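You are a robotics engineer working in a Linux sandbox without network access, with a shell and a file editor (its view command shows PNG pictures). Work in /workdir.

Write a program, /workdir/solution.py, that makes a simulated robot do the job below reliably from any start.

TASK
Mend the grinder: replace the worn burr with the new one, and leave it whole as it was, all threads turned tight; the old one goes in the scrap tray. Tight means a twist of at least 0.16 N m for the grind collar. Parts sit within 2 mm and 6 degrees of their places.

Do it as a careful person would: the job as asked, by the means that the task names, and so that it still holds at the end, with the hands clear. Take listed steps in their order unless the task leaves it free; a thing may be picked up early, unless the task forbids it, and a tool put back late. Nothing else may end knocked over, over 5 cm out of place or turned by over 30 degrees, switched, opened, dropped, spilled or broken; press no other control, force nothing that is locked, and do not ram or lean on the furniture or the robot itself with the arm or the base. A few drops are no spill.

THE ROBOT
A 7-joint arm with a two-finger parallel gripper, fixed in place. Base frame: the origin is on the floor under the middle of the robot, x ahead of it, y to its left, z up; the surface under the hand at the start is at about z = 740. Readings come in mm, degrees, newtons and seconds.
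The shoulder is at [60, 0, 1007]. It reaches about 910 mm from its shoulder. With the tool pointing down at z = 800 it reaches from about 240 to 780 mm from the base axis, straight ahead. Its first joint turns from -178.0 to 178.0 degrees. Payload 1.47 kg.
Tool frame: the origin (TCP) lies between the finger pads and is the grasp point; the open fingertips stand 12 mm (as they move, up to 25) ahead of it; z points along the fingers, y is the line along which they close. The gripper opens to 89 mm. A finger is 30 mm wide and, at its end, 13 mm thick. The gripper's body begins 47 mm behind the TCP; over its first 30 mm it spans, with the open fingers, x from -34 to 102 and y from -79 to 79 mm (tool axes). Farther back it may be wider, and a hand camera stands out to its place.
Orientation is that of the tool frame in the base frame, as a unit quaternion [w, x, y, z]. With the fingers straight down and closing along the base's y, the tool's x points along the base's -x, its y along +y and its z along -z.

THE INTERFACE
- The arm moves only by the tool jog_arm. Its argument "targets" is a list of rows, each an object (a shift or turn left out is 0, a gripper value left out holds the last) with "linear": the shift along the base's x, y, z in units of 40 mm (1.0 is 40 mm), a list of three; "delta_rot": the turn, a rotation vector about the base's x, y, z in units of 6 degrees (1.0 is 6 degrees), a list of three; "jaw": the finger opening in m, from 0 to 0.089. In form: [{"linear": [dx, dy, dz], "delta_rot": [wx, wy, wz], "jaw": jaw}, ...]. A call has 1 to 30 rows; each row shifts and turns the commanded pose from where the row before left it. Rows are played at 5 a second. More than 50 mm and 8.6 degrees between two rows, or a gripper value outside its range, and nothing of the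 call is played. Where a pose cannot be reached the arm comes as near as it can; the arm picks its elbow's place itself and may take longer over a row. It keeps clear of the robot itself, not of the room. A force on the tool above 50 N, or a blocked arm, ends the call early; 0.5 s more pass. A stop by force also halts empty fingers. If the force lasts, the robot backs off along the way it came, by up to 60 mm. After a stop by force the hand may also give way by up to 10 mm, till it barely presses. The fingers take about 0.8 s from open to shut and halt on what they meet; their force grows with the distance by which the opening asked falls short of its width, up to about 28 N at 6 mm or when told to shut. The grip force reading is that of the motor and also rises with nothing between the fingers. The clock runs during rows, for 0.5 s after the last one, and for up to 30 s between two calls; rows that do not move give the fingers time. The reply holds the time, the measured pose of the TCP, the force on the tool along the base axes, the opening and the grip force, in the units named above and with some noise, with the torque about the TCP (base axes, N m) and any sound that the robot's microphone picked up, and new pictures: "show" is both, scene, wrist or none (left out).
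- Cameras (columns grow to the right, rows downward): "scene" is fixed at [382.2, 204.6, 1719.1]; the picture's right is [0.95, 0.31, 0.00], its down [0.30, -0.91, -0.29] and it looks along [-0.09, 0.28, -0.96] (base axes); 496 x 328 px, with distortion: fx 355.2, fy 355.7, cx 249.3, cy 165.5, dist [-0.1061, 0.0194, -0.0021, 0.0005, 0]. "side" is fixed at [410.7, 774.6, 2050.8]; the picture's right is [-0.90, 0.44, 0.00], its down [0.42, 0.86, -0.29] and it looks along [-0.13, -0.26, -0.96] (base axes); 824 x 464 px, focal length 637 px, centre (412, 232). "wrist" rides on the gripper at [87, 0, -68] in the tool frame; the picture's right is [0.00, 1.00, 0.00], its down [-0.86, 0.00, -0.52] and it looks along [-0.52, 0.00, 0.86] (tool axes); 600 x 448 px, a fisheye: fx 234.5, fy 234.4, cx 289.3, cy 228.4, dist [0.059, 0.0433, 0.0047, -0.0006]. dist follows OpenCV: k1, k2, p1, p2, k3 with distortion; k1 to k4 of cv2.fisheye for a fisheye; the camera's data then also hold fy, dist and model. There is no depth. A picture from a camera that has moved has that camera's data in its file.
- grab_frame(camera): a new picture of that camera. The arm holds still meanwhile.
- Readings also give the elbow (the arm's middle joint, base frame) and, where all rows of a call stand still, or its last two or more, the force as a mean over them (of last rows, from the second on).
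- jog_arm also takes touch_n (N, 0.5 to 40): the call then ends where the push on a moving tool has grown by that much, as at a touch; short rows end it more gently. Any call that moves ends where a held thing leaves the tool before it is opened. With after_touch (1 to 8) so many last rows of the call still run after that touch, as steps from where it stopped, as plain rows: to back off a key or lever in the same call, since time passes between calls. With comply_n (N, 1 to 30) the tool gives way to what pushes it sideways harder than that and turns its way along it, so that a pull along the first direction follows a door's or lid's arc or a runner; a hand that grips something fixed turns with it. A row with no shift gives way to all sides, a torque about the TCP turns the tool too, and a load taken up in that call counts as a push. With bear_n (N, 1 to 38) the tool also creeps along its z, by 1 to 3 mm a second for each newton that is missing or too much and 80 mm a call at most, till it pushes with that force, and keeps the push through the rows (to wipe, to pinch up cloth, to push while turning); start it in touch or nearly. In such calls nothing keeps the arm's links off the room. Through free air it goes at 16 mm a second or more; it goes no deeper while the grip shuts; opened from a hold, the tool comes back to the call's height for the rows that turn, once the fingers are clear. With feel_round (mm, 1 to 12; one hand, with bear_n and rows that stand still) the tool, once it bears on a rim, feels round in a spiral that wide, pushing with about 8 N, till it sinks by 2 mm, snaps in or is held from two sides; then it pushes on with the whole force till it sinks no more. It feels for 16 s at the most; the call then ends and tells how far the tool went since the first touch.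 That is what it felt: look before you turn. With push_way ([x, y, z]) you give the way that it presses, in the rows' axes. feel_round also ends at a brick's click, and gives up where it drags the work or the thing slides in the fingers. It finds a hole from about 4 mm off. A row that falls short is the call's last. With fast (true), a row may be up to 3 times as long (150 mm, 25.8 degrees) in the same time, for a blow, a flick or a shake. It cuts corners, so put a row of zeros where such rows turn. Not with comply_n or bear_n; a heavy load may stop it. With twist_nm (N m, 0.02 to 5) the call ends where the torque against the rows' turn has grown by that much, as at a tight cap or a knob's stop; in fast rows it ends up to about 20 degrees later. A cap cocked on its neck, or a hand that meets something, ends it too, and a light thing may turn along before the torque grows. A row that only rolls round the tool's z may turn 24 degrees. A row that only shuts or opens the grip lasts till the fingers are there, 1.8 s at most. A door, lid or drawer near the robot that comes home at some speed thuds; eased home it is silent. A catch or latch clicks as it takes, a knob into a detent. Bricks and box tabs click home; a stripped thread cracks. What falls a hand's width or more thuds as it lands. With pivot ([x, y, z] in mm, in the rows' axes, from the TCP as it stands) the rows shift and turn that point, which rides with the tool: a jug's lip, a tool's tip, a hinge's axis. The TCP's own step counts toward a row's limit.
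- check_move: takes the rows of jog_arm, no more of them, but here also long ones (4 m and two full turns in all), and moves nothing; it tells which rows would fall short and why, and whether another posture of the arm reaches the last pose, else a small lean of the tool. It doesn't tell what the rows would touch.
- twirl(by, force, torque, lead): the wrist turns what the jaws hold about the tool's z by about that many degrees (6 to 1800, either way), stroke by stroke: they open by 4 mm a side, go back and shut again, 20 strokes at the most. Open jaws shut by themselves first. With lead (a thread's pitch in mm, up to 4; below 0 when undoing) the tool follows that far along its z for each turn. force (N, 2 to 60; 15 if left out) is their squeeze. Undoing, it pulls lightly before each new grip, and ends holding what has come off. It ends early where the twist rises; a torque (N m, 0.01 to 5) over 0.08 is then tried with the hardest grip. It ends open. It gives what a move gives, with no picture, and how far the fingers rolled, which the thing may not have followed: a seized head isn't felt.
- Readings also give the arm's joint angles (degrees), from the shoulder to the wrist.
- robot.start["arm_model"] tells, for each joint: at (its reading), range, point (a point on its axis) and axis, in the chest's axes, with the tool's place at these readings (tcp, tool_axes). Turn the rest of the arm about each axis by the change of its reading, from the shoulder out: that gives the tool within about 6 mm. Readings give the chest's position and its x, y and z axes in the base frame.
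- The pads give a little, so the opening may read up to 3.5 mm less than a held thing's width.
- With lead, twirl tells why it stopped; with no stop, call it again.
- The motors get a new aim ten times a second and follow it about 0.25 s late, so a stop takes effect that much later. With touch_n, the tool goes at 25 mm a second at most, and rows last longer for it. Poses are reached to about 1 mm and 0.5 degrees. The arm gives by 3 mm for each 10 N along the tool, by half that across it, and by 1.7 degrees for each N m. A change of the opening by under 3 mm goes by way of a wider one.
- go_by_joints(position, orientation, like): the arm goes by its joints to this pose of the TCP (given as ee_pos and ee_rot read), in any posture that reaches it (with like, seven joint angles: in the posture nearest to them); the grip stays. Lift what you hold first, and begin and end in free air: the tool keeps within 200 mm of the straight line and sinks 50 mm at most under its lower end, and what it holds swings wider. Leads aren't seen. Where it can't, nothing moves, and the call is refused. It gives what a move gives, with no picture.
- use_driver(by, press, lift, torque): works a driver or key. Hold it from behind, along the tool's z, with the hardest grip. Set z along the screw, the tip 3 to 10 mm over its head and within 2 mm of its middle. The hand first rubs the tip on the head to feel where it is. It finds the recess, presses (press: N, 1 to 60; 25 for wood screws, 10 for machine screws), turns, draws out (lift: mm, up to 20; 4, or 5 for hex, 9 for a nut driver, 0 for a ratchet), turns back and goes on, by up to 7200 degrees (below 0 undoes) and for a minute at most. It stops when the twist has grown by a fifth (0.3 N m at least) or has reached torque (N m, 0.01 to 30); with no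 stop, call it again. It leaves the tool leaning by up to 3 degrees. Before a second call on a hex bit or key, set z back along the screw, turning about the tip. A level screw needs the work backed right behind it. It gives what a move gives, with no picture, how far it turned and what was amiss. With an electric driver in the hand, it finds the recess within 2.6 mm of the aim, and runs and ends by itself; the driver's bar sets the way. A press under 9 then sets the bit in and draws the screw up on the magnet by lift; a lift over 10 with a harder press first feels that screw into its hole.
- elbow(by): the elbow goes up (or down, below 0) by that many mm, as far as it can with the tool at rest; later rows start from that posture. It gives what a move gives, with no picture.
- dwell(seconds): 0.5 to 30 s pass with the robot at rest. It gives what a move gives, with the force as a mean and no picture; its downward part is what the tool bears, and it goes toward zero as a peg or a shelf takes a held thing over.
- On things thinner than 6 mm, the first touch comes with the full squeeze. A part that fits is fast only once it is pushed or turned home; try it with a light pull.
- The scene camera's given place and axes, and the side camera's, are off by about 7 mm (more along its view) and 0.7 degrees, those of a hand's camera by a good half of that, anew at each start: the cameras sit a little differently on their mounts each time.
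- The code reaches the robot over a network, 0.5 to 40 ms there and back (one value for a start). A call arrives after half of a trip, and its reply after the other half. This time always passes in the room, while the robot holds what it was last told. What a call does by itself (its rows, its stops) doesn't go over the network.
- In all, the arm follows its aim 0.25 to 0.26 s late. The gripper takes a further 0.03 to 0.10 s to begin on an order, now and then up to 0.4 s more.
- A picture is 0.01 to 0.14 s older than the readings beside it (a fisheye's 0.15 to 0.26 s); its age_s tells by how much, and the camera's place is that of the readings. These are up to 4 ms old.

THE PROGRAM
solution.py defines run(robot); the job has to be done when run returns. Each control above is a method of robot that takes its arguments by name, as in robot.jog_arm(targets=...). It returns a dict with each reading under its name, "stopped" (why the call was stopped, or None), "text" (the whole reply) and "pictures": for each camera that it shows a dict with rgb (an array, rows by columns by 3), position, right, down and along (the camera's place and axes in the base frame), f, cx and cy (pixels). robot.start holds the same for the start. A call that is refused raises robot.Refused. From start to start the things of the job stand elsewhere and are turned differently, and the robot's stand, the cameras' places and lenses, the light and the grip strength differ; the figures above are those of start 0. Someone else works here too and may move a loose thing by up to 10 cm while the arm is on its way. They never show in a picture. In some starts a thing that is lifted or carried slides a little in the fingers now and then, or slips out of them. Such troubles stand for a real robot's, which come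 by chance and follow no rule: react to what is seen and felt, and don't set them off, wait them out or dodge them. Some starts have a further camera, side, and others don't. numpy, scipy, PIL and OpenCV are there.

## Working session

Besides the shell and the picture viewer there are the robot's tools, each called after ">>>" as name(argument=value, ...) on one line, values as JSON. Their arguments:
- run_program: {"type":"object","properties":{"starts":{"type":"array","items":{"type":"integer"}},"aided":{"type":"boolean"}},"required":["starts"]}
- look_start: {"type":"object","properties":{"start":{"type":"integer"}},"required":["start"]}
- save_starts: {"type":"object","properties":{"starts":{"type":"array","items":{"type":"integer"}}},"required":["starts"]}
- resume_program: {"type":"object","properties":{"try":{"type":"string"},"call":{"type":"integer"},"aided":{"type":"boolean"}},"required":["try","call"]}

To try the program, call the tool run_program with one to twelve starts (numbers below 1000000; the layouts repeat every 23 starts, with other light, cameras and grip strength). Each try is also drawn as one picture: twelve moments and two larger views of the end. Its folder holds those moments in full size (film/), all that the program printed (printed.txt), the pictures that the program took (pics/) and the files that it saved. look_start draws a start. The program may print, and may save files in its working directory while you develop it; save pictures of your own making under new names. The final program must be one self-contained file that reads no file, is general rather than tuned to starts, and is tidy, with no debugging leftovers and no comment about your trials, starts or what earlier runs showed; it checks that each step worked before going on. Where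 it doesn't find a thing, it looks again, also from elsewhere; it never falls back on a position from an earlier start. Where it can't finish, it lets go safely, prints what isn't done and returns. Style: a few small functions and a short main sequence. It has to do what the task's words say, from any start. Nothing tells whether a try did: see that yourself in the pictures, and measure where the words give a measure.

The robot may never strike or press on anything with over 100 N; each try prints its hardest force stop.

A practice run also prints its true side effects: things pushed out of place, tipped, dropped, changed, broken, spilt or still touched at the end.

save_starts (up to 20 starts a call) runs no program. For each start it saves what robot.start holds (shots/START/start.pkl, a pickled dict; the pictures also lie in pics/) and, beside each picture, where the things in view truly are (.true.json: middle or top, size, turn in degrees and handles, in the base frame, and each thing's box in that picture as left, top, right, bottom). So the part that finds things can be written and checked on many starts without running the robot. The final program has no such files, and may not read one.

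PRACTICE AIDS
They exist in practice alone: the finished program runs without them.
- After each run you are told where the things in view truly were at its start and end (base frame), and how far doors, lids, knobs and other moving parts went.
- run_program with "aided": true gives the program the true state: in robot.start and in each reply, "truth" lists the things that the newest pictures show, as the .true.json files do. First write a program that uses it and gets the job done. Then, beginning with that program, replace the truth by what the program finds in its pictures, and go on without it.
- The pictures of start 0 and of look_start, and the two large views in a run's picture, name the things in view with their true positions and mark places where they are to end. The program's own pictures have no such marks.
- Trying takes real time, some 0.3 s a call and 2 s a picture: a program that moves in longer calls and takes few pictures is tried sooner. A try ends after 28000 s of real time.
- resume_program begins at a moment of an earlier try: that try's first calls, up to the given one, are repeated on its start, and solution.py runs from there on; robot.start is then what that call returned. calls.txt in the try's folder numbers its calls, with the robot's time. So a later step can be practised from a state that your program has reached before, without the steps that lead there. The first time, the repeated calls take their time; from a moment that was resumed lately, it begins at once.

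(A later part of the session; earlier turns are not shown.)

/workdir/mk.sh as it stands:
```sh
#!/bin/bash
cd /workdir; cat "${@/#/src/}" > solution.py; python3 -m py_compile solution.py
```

```bash
cd /workdir; for s in 124 119; do d=runs/040_start$s; echo == $s; n=$(grep -n "^>> insert  grind" $d/log.txt | head -1 | cut -d: -f1); sed -n "$n,+120p" $d/log.txt | sed '/^== twist/q' | grep "twist\|touch\|^>>\|n=3 .*w=5" | sed -E "s/jog_arm//; s/ t=[0-9.]+//; s/j7=[-0-9.]+ //" | cut -c1-150; done
```

```text
== 124
>> insert  grind collar
#377  n=10 {'touch_n': 4} p=[170.7, 528.3, 861.4] a=[-61.4, 0.1, -0.1] F=[-0.2, -1.1, -0.9] T=[0.0, -0.04, -0.05] w=58.2 
#382  n=6 {'touch_n': 4} p=[170.4, 529.9, 853.2] a=[-61.5, 0.2, 0.0] F=[0.2, 0.1, 0.4] T=[0.0, -0.01, 0.01] w=58.2 stopped in row 6: the force on the 
>> release  grind collar
>> tighten  
>> find grind collar 
#401  n=1 {'touch_n': 6} p=[170.1, 530.1, 893.5] a=[38.4, 0.0, -0.4] F=[0.1, 0.0, 0.2] T=[0.01, 0.01, 0.0] w=76.1 
#404  n=8 {'touch_n': 6} p=[170.4, 530.2, 854.1] a=[38.4, 0.0, -0.4] F=[-1.2, 0.5, 0.3] T=[0.0, 0.0, 0.01] w=76.1 
#408  n=3  p=[169.7, 529.6, 853.6] a=[38.4, -0.0, 0.1] F=[-0.13, 0.22, 0.07] T=[0.0, -0.03, -0.02] w=57.1 
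#409  n=25 {'twist_nm': 0.15} p=[170.2, 530.3, 853.3] a=[-97.0, 0.0, 0.0] F=[1.32, 3.11, -0.09] T=[-0.05, 0.02, 0.01] w=57.1 
#410  n=25 {'twist_nm': 0.15} p=[170.4, 529.6, 852.6] a=[128.0, 0.0, 0.0] F=[2.09, 2.5, 0.14] T=[-0.03, 0.02, 0.03] w=57.1 
#419  n=3  p=[170.3, 529.9, 851.0] a=[38.5, -0.1, -0.1] F=[0.04, -0.32, 0.11] T=[-0.01, -0.04, 0.02] w=57.6 
#420  n=25 {'twist_nm': 0.15} p=[170.3, 530.0, 850.5] a=[-96.9, -0.1, -0.1] F=[-0.31, 0.76, -1.71] T=[0.02, -0.01, -0.03] w=57.6 
#421  n=25 {'twist_nm': 0.15} p=[170.2, 529.9, 849.9] a=[128.0, -0.1, -0.1] F=[1.39, 2.14, -1.26] T=[0.0, -0.05, 0.05] w=56.6 
#430  n=3  p=[170.7, 530.3, 852.1] a=[37.9, 0.0, -0.1] F=[0.25, 0.26, 0.23] T=[-0.03, -0.02, 0.01] w=57.1 
#431  n=25 {'twist_nm': 0.15} p=[170.3, 529.2, 851.5] a=[-97.1, -0.1, -0.1] F=[0.34, 0.52, 2.88] T=[0.0, -0.01, 0.0] w=57.1 
#432  n=25 {'twist_nm': 0.15} p=[170.2, 530.5, 850.9] a=[128.2, -0.1, -0.1] F=[-0.79, 0.51, 0.06] T=[0.14, -0.23, -0.02] w=57.1 
#436  n=3  p=[170.6, 530.2, 850.9] a=[37.9, -0.1, 0.3] F=[0.05, -0.17, 0.06] T=[0.03, 0.0, -0.04] w=57.2 
#437  n=25 {'twist_nm': 0.15} p=[170.1, 529.6, 850.2] a=[-96.9, -0.1, 0.3] F=[-1.97, -2.03, 0.03] T=[-0.01, -0.01, 0.06] w=57.2 
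#438  n=25 {'twist_nm': 0.15} p=[170.0, 530.4, 850.0] a=[128.0, -0.1, 0.3] F=[-1.33, 5.0, -0.48] T=[-0.04, 0.01, 0.07] w=57.2 
#443  n=3  p=[170.3, 530.1, 850.4] a=[38.1, -0.2, -0.2] F=[-0.34, 0.27, 0.02] T=[0.01, 0.03, -0.02] w=56.8 
#444  n=25 {'twist_nm': 0.15} p=[170.3, 530.1, 850.4] a=[29.5, -0.2, -0.2] F=[-0.3, 0.7, 0.4] T=[-0.04, 0.0, -0.16] w=56.8 stopped in row 3: the torqu
#445  n=3 {'twist_nm': 0.3} p=[170.3, 530.0, 850.4] a=[27.7, -0.2, -0.2] F=[0.26, -0.1, 0.21] T=[0.03, 0.02, 0.18] w=56.8 
#446  n=3 {'twist_nm': 0.3} p=[170.4, 530.0, 850.4] a=[25.1, -0.2, -0.2] F=[-0.26, 2.55, 0.03] T=[0.0, 0.01, 0.23] w=56.8 
#447  n=3 {'twist_nm': 0.3} p=[170.4, 530.0, 850.4] a=[23.0, -0.2, -0.0] F=[-0.01, 2.74, -0.05] T=[-0.05, -0.01, 0.26] w=56.8 
#448  n=3 {'twist_nm': 0.3} p=[170.4, 530.0, 850.3] a=[20.1, -0.2, -0.2] F=[0.49, 0.42, 0.09] T=[-0.02, 0.0, 0.29] w=56.8 
== twist 0.29
== 119
>> insert  grind collar
#370  n=10 {'touch_n': 4} p=[170.1, 530.0, 860.6] a=[-92.1, 0.1, 0.2] F=[0.6, -0.3, -0.8] T=[0.01, 0.01, 0.01] w=57.0 
#372  n=6 {'touch_n': 4} p=[170.1, 529.8, 851.6] a=[-92.1, 0.1, 0.1] F=[0.1, -0.3, -0.1] T=[0.0, 0.07, -0.01] w=57.0 stopped in row 6: the force on th
>> release  grind collar
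>> tighten  
>> find grind collar 
#388  n=1 {'touch_n': 6} p=[169.9, 528.9, 890.9] a=[38.1, 0.0, -0.4] F=[0.1, -0.5, 0.3] T=[0.0, 0.0, 0.01] w=76.5 
#391  n=8 {'touch_n': 6} p=[168.5, 530.0, 854.5] a=[38.1, 0.0, -0.4] F=[0.6, 1.1, 0.5] T=[-0.03, -0.01, 0.0] w=76.5 
#398  n=3  p=[170.5, 530.3, 852.8] a=[38.2, 0.0, 0.0] F=[0.55, -1.69, 0.74] T=[0.05, 0.02, 0.0] w=57.6 
#399  n=25 {'twist_nm': 0.15} p=[170.0, 529.5, 852.4] a=[-97.0, -0.1, 0.1] F=[0.1, -2.38, -0.02] T=[0.03, 0.01, 0.06] w=57.6 
#400  n=25 {'twist_nm': 0.15} p=[170.1, 530.6, 851.7] a=[128.3, -0.3, -0.0] F=[-0.28, 3.85, -0.16] T=[0.01, -0.01, 0.03] w=57.6 
#409  n=3  p=[170.5, 530.2, 852.4] a=[38.4, 0.1, -0.1] F=[0.1, -0.02, 0.02] T=[0.04, 0.01, 0.0] w=57.1 
#410  n=25 {'twist_nm': 0.15} p=[170.2, 529.5, 851.9] a=[-96.8, 0.1, -0.1] F=[1.42, -2.24, 0.78] T=[0.04, 0.02, -0.03] w=57.1 
#411  n=25 {'twist_nm': 0.15} p=[169.8, 530.3, 851.1] a=[128.4, 0.2, -0.2] F=[0.11, 0.03, 0.03] T=[-0.03, 0.02, -0.07] w=57.1 
#420  n=3  p=[169.5, 529.6, 851.0] a=[38.5, -0.3, 0.0] F=[-0.16, 0.06, 0.29] T=[0.03, 0.0, -0.01] w=57.2 
#421  n=25 {'twist_nm': 0.15} p=[170.0, 530.7, 850.3] a=[-96.3, -0.2, 0.0] F=[-1.71, 2.33, 0.4] T=[-0.01, 0.05, 0.04] w=57.2 
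#422  n=25 {'twist_nm': 0.15} p=[170.6, 529.4, 850.0] a=[128.2, 0.0, 0.0] F=[1.09, -3.3, -0.07] T=[0.01, 0.0, 0.02] w=57.2 
#426  n=3  p=[170.0, 530.0, 851.7] a=[38.5, -0.2, -0.2] F=[0.14, -0.46, 0.09] T=[-0.01, -0.03, -0.01] w=57.1 
#427  n=25 {'twist_nm': 0.15} p=[170.4, 530.3, 851.3] a=[-96.3, -0.2, -0.3] F=[-0.53, 0.23, 0.2] T=[-0.01, -0.01, -0.05] w=57.1 
#428  n=25 {'twist_nm': 0.15} p=[170.6, 529.9, 850.8] a=[143.6, -0.2, -0.2] F=[0.0, -1.2, 0.7] T=[-0.02, -0.01, -0.19] w=56.8 stopped in row 22: the t
#429  n=3 {'twist_nm': 0.3} p=[170.3, 529.7, 850.7] a=[141.9, -0.1, -0.1] F=[0.26, -0.4, -0.01] T=[-0.02, -0.01, 0.2] w=56.8 
#430  n=3 {'twist_nm': 0.3} p=[170.3, 529.7, 850.7] a=[139.4, -0.1, -0.1] F=[-0.11, 0.02, 0.18] T=[0.01, 0.0, 0.23] w=56.8 
#431  n=3 {'twist_nm': 0.3} p=[170.3, 529.7, 850.7] a=[137.0, -0.1, -0.1] F=[0.21, -0.4, -0.03] T=[-0.02, -0.03, 0.28] w=56.8 
== twist 0.28
```

```bash
cd /workdir; python3 rep.py 040 | cut -c1-200; grep -l "leant on\|arm was blocked" runs/040*/log.txt; ./mk.sh head.py vision.py motion.py job.py; cp solution.py final2.py; wc -l solution.py; awk 'length>128' solution.py | wc -l; python3 -m pyflakes solution.py 2>&1 | head; grep -n -i "start\b\|trial\|debug\|log(\|open(\|print(" solution.py | cut -c1-170; sed -n '/def find_askew/,/def find_tumbled/p;/    def find(self/,/def regrip/p;/def uncover_and_check/,$p' solution.py
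```

```text
040_start116 calls 483 ax[ 0. -0.  0.] 
     !!244 lift worn burr : worn burr slipped out of fingers twist 0.27 | The grinder is mended, with it
040_start118 calls 485 ax[ 0.3 -0.   0. ] blocked collar 4.1@360 twist 0.3 | The grinder is mended, with it
040_start119 calls 486 ax[ 0.1 -0.   0. ] twist 0.28 | The grinder is mended, with it
040_start121 calls 505 ax[ 0.2 -0.1  0. ] twist 0.28 | The grinder is mended, with it
040_start124 calls 506 ax[ 0.3 -0.1  0. ] twist 0.29 | The grinder is mended, with it
040_start125 calls 490 ax[0.1 0.1 0. ] blocked burr 8.8@252 
     !!296 lift burr retainer : fingers missed burr retainer twist 0.27 | The grinder is mended, with it
040_start128 calls 490 ax[0.  0.2 0. ] twist 0.28 | The grinder is mended, with it
040_start129 calls 511 ax[0.1 0.  0. ] twist 0.28 | The grinder is mended, with it
040_start132 calls 459 ax[ 0.2 -0.   0. ] twist 0.28 | The grinder is mended, with it
040_start134 calls 499 ax[-0.1 -0.1  0. ] twist 0.27 | The grinder is mended, with it
040_start135 calls 513 ax[0.1 0.1 0. ] twist 0.3 | The grinder is mended, with it
040_start136 calls 441 ax[ 0.3 -0.1  0. ] twist 0.27 | The grinder is mended, with it
977 solution.py
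2
python3.13: No module named pyflakes
25:# redness: the range of log(red / green) seen from above; tilts: the ways it can come to rest, other than upright.
66:    red, green, blue = np.moveaxis(np.log(colours + 5), -1, 0)
371:def rows_between(start, goal, step, turn):
372:    change = goal - start
374:    turns = [attitude(start + change * k / count) for k in range(count + 1)]
396:        self.robot, self.reply = robot, robot.start
420:        start, goal = self.aim, np.array(self.aim if goal is None else goal)
422:        self.rough_yaw = (start[3] + goal[3]) / 2
423:        arrived = self.play(rows_between(start, goal, step, turn) + [STILL] * rest, **options)
429:            scatter = (0.35 + min(np.linalg.norm(goal - start), 40) / 40) ** 2
443:    def open(self, opening):
555:        views = [View(picture) for picture in self.robot.start["pictures"].values()]
620:        self.hand.open(opening)
761:        hand.open(opening)
783:        hand.open(hand.reply["width"] + 10)
856:            hand.open(2 * COLLAR.radius + 12)
881:        hand, start = self.hand, easy_yaw(self.axis) + 140
884:            if hand.aim[3] < start - 200:
885:                self.regrip(start, hand.aim[2])
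893:        hand.open(opening_for(COLLAR))
911:            hand.open(min(89, hand.reply["width"] + 12))
959:                print(f"Trying again, as {trouble}.")
974:            print(f"Stopped, as {trouble}. Not done: {', '.join(name for name, *_ in steps[number:])}.")
977:    print(f"The grinder is mended, with its grind collar tightened to {mender.twist:.2f} N m.")
    def find_askew(self, part):
        """Hovers over the part if it hangs askew on the one under it, and gives the pose to grip it in, or None."""
        view, leaning = self.look_down_on(self.axis), part._replace(tilts=(15, 25, 35, 45))
        match = match_outline(view, leaning, self.axis, 25, floor=part.seat - part.height)
        if match.score < 0.7:
            return None
        place = np.r_[match.middle[:2], part.seat]
        self.places[part] = place + UP * ON_THREAD
        x, y, _ = place - self.axis
        pose = grip_pose(part, place - 2 * UP, nearest_turn(np.degrees(np.arctan2(y, x)), easy_yaw(place), 180), 0)
        self.hover(pose, 89)
        return pose

    def find_tumbled(self, part):
    def find(self, part, turn=0):
        """The pose to grip the part in, with the hand just over it. A good part that has tumbled is set upright first."""
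        for _ in range(4):
            pose = self.find_upright(part, turn)
            if pose is None and part in UNDER:
                pose = self.find_askew(part)
            if pose is not None:
                return pose
            match = self.find_tumbled(part)
            if part is WORN_BURR:
                return self.tumbled_grip(part, match)
            self.set_upright(part, match)
        raise Trouble(f"the {part.name} does not stand upright")

    def insert(self):
        """Lowers the held part into the grinder the way round that it sat, and lets go where it rests."""
        hand, part = self.hand, self.carried
        easy, thread = easy_yaw(self.axis), THREAD_TURN if part is COLLAR else 0
        yaw = np.clip(nearest_turn(thread - self.facing[part], easy, part.symmetry), easy - 155, easy + 155)
        pose = pose_for(np.r_[self.axis[:2], part.seat + THREAD_RISE * thread], self.offset, yaw, self.pitch)
        above = pose + np.r_[UP, 0, 0, 0] * (part.entry + 4)
        self.travel(pose)
        for tolerance in (2.2, 2.2, 16):  # the last allows for a part that has slid down in the fingers
            if hand.move(above, step=5, touch_n=4):
                hand.centre_on(above)
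                hand.move(pose, z=pose[2] - 4, step=2.5, touch_n=4)
            if hand.pose[2] < pose[2] + tolerance:
                hand.centre_on(np.r_[pose[:2], hand.pose[2] + 0.5, pose[3:]])
                return self.release(opening_for(part))
            hand.move(z=hand.aim[2] + 8, step=4)
        raise Trouble(f"the {part.name} does not go in")

    def regrip(self, yaw, z):
    def uncover_and_check(self, part):
        """Takes the part away again to see that the one under it has not been knocked, and refits that one if it has."""
        self.take_off(part)
        self.find(UNDER[part])
        if self.seat_error(UNDER[part]) > SEATED:
            self.put_on(UNDER[part])

    def put_on(self, part):
        if part in self.tried and part in UNDER:
            self.uncover_and_check(part)
        self.tried.add(part)
        self.lift(part, self.find(part, -140 if part is COLLAR else 0))
        self.insert()
        if part is COLLAR:
            self.tighten()
        self.check_seat(part, SEATED)

    def insist(self, step, *arguments):
        for attempts_left in range(5, -1, -1):
            try:
                return step(*arguments)
            except (Trouble, self.robot.Refused) as trouble:
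                self.let_go()
                if not attempts_left:
                    raise
                print(f"Trying again, as {trouble}.")


def run(robot):
    mender = Mender(robot)
    steps = [("find the grinder", mender.find_grinder),
             ("find the new burr", mender.find, NEW_BURR),
             *[(f"take off the {part.name}", mender.take_off, part) for part in (FUNNEL, COLLAR, RETAINER)],
             ("scrap the worn burr", mender.scrap_worn_burr),
             ("find the slots for the burr", mender.find_slots),
             *[(f"put on the {part.name}", mender.put_on, part) for part in (NEW_BURR, RETAINER, COLLAR, FUNNEL)]]
    for number, (_, *step) in enumerate(steps):
        try:
            mender.insist(*step)
        except (Trouble, robot.Refused) as trouble:
            print(f"Stopped, as {trouble}. Not done: {', '.join(name for name, *_ in steps[number:])}.")
            return
    mender.hand.move(z=TABLE + 260)
    print(f"The grinder is mended, with its grind collar tightened to {mender.twist:.2f} N m.")
```

```bash
cd /workdir && wc -l solution.py && cmp solution.py final2.py && echo same && python3 -m py_compile solution.py && grep -n "truth\|open(\|imwrite\|pickle" solution.py; ls | tail -50
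```

```text
977 solution.py
same
443:    def open(self, opening):
620:        self.hand.open(opening)
761:        hand.open(opening)
783:        hand.open(hand.reply["width"] + 10)
856:            hand.open(2 * COLLAR.radius + 12)
893:        hand.open(opening_for(COLLAR))
911:            hand.open(min(89, hand.reply["width"] + 12))
lib.py
lib_old.py
ls_starts.py
mk.sh
mos.py
mounts.pkl
pics
rep.py
rp.py
runs
shots
slips.py
solution.py
src
start0
t1.py
t10.py
t11.py
t12.py
t13.py
t14.py
t15.py
t16.py
t17.py
t18.py
t19.py
t2.py
t20.py
t21.py
t22.py
t23.py
t24.py
t25.py
t26.py
t27.py
t28.py
t29.py
t3.py
t30.py
t31.py
t32.py
t33.py
t34.py
t4.py
t5.py
t6.py
t7.py
t8.py
t9.py
v
```

>>> run_program(starts=[140,141,142,143,144,145,146,147,148,149,150,151], aided=false)

```text
start 140: the program ran to its end; ended at 579 s after 525 calls; force stops 0; side effects: none; picture: runs/041_start140/film.png
truly, at the start (base frame, mm): new burr middle [183.0, 313.0, 752.0], turned 35.0 degrees; burr retainer middle [220.0, 430.0, 838.0], turned 0.0 degrees; bean funnel middle [220.0, 430.0, 873.0], turned 0.0 degrees; grind collar middle [220.0, 430.0, 837.0], turned 0.0 degrees; worn burr middle [220.0, 430.0, 828.0], turned 0.0 degrees; scrap tray top [424.0, 437.0, 744.0], turned -23.0 degrees; scrap tray middle [424.0, 437.0, 754.0], turned -23.0 degrees
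truly, at the end (base frame, mm): new burr middle [220.0, 430.0, 828.0], turned -179.0 degrees; burr retainer middle [221.0, 431.0, 838.0], turned 1.0 degrees; bean funnel middle [220.0, 429.0, 873.0], turned 0.0 degrees; grind collar middle [220.0, 430.0, 838.0], turned 3.0 degrees; worn burr middle [424.0, 438.0, 756.0], turned -19.0 degrees; scrap tray top [424.0, 437.0, 744.0], turned -23.0 degrees; scrap tray middle [424.0, 437.0, 754.0], turned -23.0 degrees; grinder leaflet middle [192.0, 750.0, 873.0], turned -19.0 degrees
The grinder is mended, with its grind collar tightened to 0.28 N m.

start 141: the program ran to its end; ended at 562 s after 466 calls; force stops 0; side effects: none; picture: runs/041_start141/film.png
truly, at the start (base frame, mm): new burr middle [263.0, 431.0, 752.0], turned -94.0 degrees; bean funnel middle [120.0, 480.0, 873.0], turned 0.0 degrees; grind collar middle [120.0, 480.0, 837.0], turned 0.0 degrees; worn burr middle [120.0, 480.0, 828.0], turned 0.0 degrees; scrap tray top [286.0, 533.0, 744.0], turned 9.0 degrees
truly, at the end (base frame, mm): new burr middle [120.0, 480.0, 828.0], turned 0.0 degrees; burr retainer middle [121.0, 480.0, 838.0], turned 0.0 degrees; bean funnel middle [120.0, 480.0, 873.0], turned -1.0 degrees; grind collar middle [120.0, 480.0, 838.0], turned 2.0 degrees; worn burr middle [287.0, 534.0, 756.0], turned -16.0 degrees; scrap tray top [286.0, 533.0, 744.0], turned 9.0 degrees; scrap tray middle [286.0, 533.0, 754.0], turned 9.0 degrees; grinder leaflet middle [57.0, 780.0, 873.0], turned -13.0 degrees
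The grinder is mended, with its grind collar tightened to 0.27 N m.

start 142: the program ran to its end; ended at 548 s after 454 calls; force stops 0; side effects: none; picture: runs/041_start142/film.png
truly, at the start (base frame, mm): new burr middle [79.0, 500.0, 752.0], turned 54.0 degrees; bean funnel middle [170.0, 530.0, 873.0], turned 0.0 degrees; grind collar middle [170.0, 530.0, 837.0], turned 0.0 degrees; worn burr middle [170.0, 530.0, 828.0], turned 0.0 degrees; scrap tray top [438.0, 511.0, 744.0], turned -142.0 degrees; scrap tray middle [438.0, 511.0, 754.0], turned -142.0 degrees
truly, at the end (base frame, mm): new burr middle [170.0, 530.0, 828.0], turned 1.0 degrees; burr retainer middle [170.0, 531.0, 838.0], turned 0.0 degrees; bean funnel middle [171.0, 530.0, 873.0], turned 0.0 degrees; grind collar middle [170.0, 530.0, 838.0], turned 5.0 degrees; worn burr middle [437.0, 512.0, 756.0], turned 20.0 degrees; scrap tray top [438.0, 511.0, 744.0], turned -142.0 degrees; scrap tray middle [438.0, 511.0, 754.0], turned -142.0 degrees; grinder leaflet middle [106.0, 857.0, 873.0], turned -9.0 degrees
The grinder is mended, with its grind collar tightened to 0.29 N m.

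start 143: the program ran to its end; ended at 579 s after 469 calls; force stops 0; side effects: none; picture: runs/041_start143/film.png
truly, at the start (base frame, mm): new burr middle [383.0, 282.0, 752.0], turned -105.0 degrees; bean funnel middle [220.0, 430.0, 873.0], turned 0.0 degrees; grind collar middle [220.0, 430.0, 837.0], turned 0.0 degrees; worn burr middle [220.0, 430.0, 828.0], turned 0.0 degrees; scrap tray top [446.0, 475.0, 744.0], turned -29.0 degrees
truly, at the end (base frame, mm): new burr middle [221.0, 430.0, 828.0], turned 1.0 degrees; burr retainer middle [221.0, 430.0, 838.0], turned 0.0 degrees; bean funnel middle [221.0, 430.0, 873.0], turned 2.0 degrees; grind collar middle [220.0, 430.0, 838.0], turned 3.0 degrees; worn burr middle [447.0, 475.0, 756.0], turned -18.0 degrees; scrap tray top [446.0, 475.0, 744.0], turned -29.0 degrees; scrap tray middle [446.0, 475.0, 754.0], turned -29.0 degrees; grinder leaflet middle [276.0, 730.0, 873.0], turned 2.0 degrees
The grinder is mended, with its grind collar tightened to 0.27 N m.

start 144: the program ran to its end; ended at 561 s after 501 calls; force stops 0; side effects: none; picture: runs/041_start144/film.png
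truly, at the start (base frame, mm): new burr middle [329.0, 382.0, 752.0], turned -171.0 degrees; bean funnel middle [270.0, 480.0, 873.0], turned 0.0 degrees; grind collar middle [270.0, 480.0, 837.0], turned 0.0 degrees; worn burr middle [270.0, 480.0, 828.0], turned 0.0 degrees; scrap tray top [488.0, 579.0, 744.0], turned 17.0 degrees; grinder leaflet middle [146.0, 723.0, 873.0], turned 6.0 degrees
truly, at the end (base frame, mm): new burr middle [270.0, 480.0, 828.0], turned 0.0 degrees; bean funnel middle [271.0, 480.0, 873.0], turned -1.0 degrees; grind collar middle [270.0, 480.0, 838.0], turned 3.0 degrees; worn burr middle [489.0, 581.0, 756.0], turned 16.0 degrees; scrap tray top [488.0, 579.0, 744.0], turned 17.0 degrees; grinder leaflet middle [146.0, 723.0, 873.0], turned 6.0 degrees; scrap tray middle [488.0, 579.0, 754.0], turned 17.0 degrees
The grinder is mended, with its grind collar tightened to 0.28 N m.

start 145: the program ran to its end; ended at 573 s after 539 calls; force stops 0; side effects: none; picture: runs/041_start145/film.png
truly, at the start (base frame, mm): new burr middle [553.0, 450.0, 752.0], turned 13.0 degrees; bean funnel middle [270.0, 430.0, 873.0], turned 0.0 degrees; grind collar middle [270.0, 430.0, 837.0], turned 0.0 degrees; worn burr middle [270.0, 430.0, 828.0], turned 0.0 degrees; scrap tray top [446.0, 313.0, 744.0], turned -65.0 degrees; scrap tray middle [446.0, 313.0, 754.0], turned -65.0 degrees
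truly, at the end (base frame, mm): new burr middle [271.0, 431.0, 828.0], turned 0.0 degrees; burr retainer middle [271.0, 430.0, 838.0], turned 0.0 degrees; bean funnel middle [270.0, 430.0, 873.0], turned 0.0 degrees; grind collar middle [270.0, 430.0, 838.0], turned 0.0 degrees; worn burr middle [445.0, 312.0, 756.0], turned -25.0 degrees; scrap tray top [446.0, 313.0, 744.0], turned -65.0 degrees; scrap tray middle [446.0, 313.0, 754.0], turned -65.0 degrees; grinder leaflet middle [183.0, 745.0, 873.0], turned -11.0 degrees
The grinder is mended, with its grind collar tightened to 0.33 N m.

start 146: the program ran to its end; ended at 657 s after 576 calls; force stops 0; side effects: none; picture: runs/041_start146/film.png
truly, at the start (base frame, mm): new burr middle [371.0, 290.0, 752.0], turned 36.0 degrees; bean funnel middle [220.0, 430.0, 873.0], turned 0.0 degrees; grind collar middle [220.0, 430.0, 837.0], turned 0.0 degrees; worn burr middle [220.0, 430.0, 828.0], turned 0.0 degrees; scrap tray top [436.0, 497.0, 744.0], turned 7.0 degrees
truly, at the end (base frame, mm): new burr middle [220.0, 430.0, 828.0], turned 0.0 degrees; burr retainer middle [221.0, 430.0, 838.0], turned 2.0 degrees; bean funnel middle [220.0, 429.0, 873.0], turned 0.0 degrees; grind collar middle [220.0, 430.0, 838.0], turned 0.0 degrees; worn burr middle [437.0, 497.0, 756.0], turned 43.0 degrees; scrap tray top [436.0, 497.0, 744.0], turned 7.0 degrees; grinder leaflet middle [259.0, 699.0, 873.0], turned -7.0 degrees; scrap tray middle [436.0, 497.0, 754.0], turned 7.0 degrees
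Trying again, as the new burr is not to be found.
The grinder is mended, with its grind collar tightened to 0.30 N m.

start 147: the program ran to its end; ended at 817 s after 658 calls; force stops 0; side effects: none; picture: runs/041_start147/film.png
truly, at the start (base frame, mm): new burr middle [401.0, 510.0, 752.0], turned -11.0 degrees; burr retainer middle [170.0, 530.0, 838.0], turned 0.0 degrees; bean funnel middle [170.0, 530.0, 873.0], turned 0.0 degrees; grind collar middle [170.0, 530.0, 837.0], turned 0.0 degrees; worn burr middle [170.0, 530.0, 828.0], turned 0.0 degrees; scrap tray top [295.0, 689.0, 744.0], turned 18.0 degrees
truly, at the end (base frame, mm): new burr middle [170.0, 530.0, 828.0], turned 0.0 degrees; burr retainer middle [170.0, 531.0, 838.0], turned -1.0 degrees; bean funnel middle [171.0, 531.0, 873.0], turned 0.0 degrees; grind collar middle [170.0, 530.0, 838.0], turned 157.0 degrees; worn burr middle [295.0, 690.0, 756.0], turned -7.0 degrees; scrap tray top [295.0, 689.0, 744.0], turned 18.0 degrees; scrap tray middle [295.0, 689.0, 754.0], turned 18.0 degrees; grinder leaflet middle [211.0, 900.0, 873.0], turned 3.0 degrees
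Trying again, as the grind collar slipped out of the fingers.
Trying again, as the grind collar does not come off.
The grinder is mended, with its grind collar tightened to 0.33 N m.

start 148: the program ran to its end; ended at 542 s after 449 calls; force stops 0; side effects: none; picture: runs/041_start148/film.png
truly, at the start (base frame, mm): new burr middle [74.0, 591.0, 752.0], turned 105.0 degrees; bean funnel middle [170.0, 530.0, 873.0], turned 0.0 degrees; grind collar middle [170.0, 530.0, 837.0], turned 0.0 degrees; worn burr middle [170.0, 530.0, 828.0], turned 0.0 degrees; scrap tray top [324.0, 593.0, 744.0], turned -109.0 degrees
truly, at the end (base frame, mm): new burr middle [170.0, 530.0, 828.0], turned 1.0 degrees; burr retainer middle [170.0, 530.0, 838.0], turned 9.0 degrees; bean funnel middle [171.0, 530.0, 873.0], turned 5.0 degrees; grind collar middle [170.0, 530.0, 838.0], turned 0.0 degrees; worn burr middle [324.0, 593.0, 756.0], turned -72.0 degrees; scrap tray top [324.0, 593.0, 744.0], turned -109.0 degrees; scrap tray middle [324.0, 593.0, 754.0], turned -109.0 degrees; grinder leaflet middle [102.0, 803.0, 873.0], turned 5.0 degrees
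The grinder is mended, with its grind collar tightened to 0.32 N m.

start 149: the program ran to its end; ended at 544 s after 468 calls; force stops 0; side effects: none; picture: runs/041_start149/film.png
truly, at the start (base frame, mm): new burr middle [225.0, 383.0, 752.0], turned 51.0 degrees; bean funnel middle [120.0, 480.0, 873.0], turned 0.0 degrees; grind collar middle [120.0, 480.0, 837.0], turned 0.0 degrees; worn burr middle [120.0, 480.0, 828.0], turned 0.0 degrees; scrap tray top [295.0, 570.0, 744.0], turned 156.0 degrees
truly, at the end (base frame, mm): new burr middle [121.0, 480.0, 828.0], turned 0.0 degrees; burr retainer middle [121.0, 480.0, 838.0], turned 0.0 degrees; bean funnel middle [120.0, 480.0, 873.0], turned -1.0 degrees; grind collar middle [120.0, 480.0, 838.0], turned -1.0 degrees; worn burr middle [296.0, 570.0, 756.0], turned -15.0 degrees; scrap tray top [295.0, 570.0, 744.0], turned 156.0 degrees; scrap tray middle [295.0, 570.0, 754.0], turned 156.0 degrees; grinder leaflet middle [207.0, 808.0, 873.0], turned -3.0 degrees
The grinder is mended, with its grind collar tightened to 0.28 N m.

start 150: the program ran to its end; ended at 603 s after 540 calls; force stops 0; side effects: none; picture: runs/041_start150/film.png
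truly, at the start (base frame, mm): new burr middle [303.0, 376.0, 752.0], turned 118.0 degrees; bean funnel middle [170.0, 480.0, 873.0], turned 0.0 degrees; grind collar middle [170.0, 480.0, 837.0], turned 0.0 degrees; worn burr middle [170.0, 480.0, 828.0], turned 0.0 degrees; scrap tray top [368.0, 534.0, 744.0], turned -5.0 degrees
truly, at the end (base frame, mm): new burr middle [170.0, 480.0, 828.0], turned -179.0 degrees; bean funnel middle [170.0, 481.0, 873.0], turned 4.0 degrees; grind collar middle [170.0, 480.0, 838.0], turned 6.0 degrees; worn burr middle [368.0, 534.0, 756.0], turned -17.0 degrees; scrap tray top [368.0, 534.0, 744.0], turned -5.0 degrees; scrap tray middle [368.0, 534.0, 754.0], turned -5.0 degrees; grinder leaflet middle [164.0, 805.0, 873.0], turned -1.0 degrees
Trying again, as the new burr slipped out of the fingers.
The grinder is mended, with its grind collar tightened to 0.27 N m.

start 151: the program ran to its end; ended at 554 s after 466 calls; force stops 0; side effects: none; picture: runs/041_start151/film.png
truly, at the start (base frame, mm): new burr middle [275.0, 521.0, 752.0], turned -167.0 degrees; bean funnel middle [220.0, 630.0, 873.0], turned 0.0 degrees; grind collar middle [220.0, 630.0, 837.0], turned 0.0 degrees; worn burr middle [220.0, 630.0, 828.0], turned 0.0 degrees; scrap tray top [403.0, 618.0, 744.0], turned 120.0 degrees
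truly, at the end (base frame, mm): new burr middle [221.0, 630.0, 828.0], turned 1.0 degrees; bean funnel middle [221.0, 631.0, 873.0], turned 0.0 degrees; grind collar middle [220.0, 630.0, 838.0], turned 3.0 degrees; worn burr middle [402.0, 621.0, 756.0], turned -14.0 degrees; scrap tray top [403.0, 619.0, 744.0], turned 120.0 degrees; grinder leaflet middle [310.0, 870.0, 873.0], turned -17.0 degrees; scrap tray middle [403.0, 619.0, 754.0], turned 120.0 degrees
The grinder is mended, with its grind collar tightened to 0.30 N m.
```

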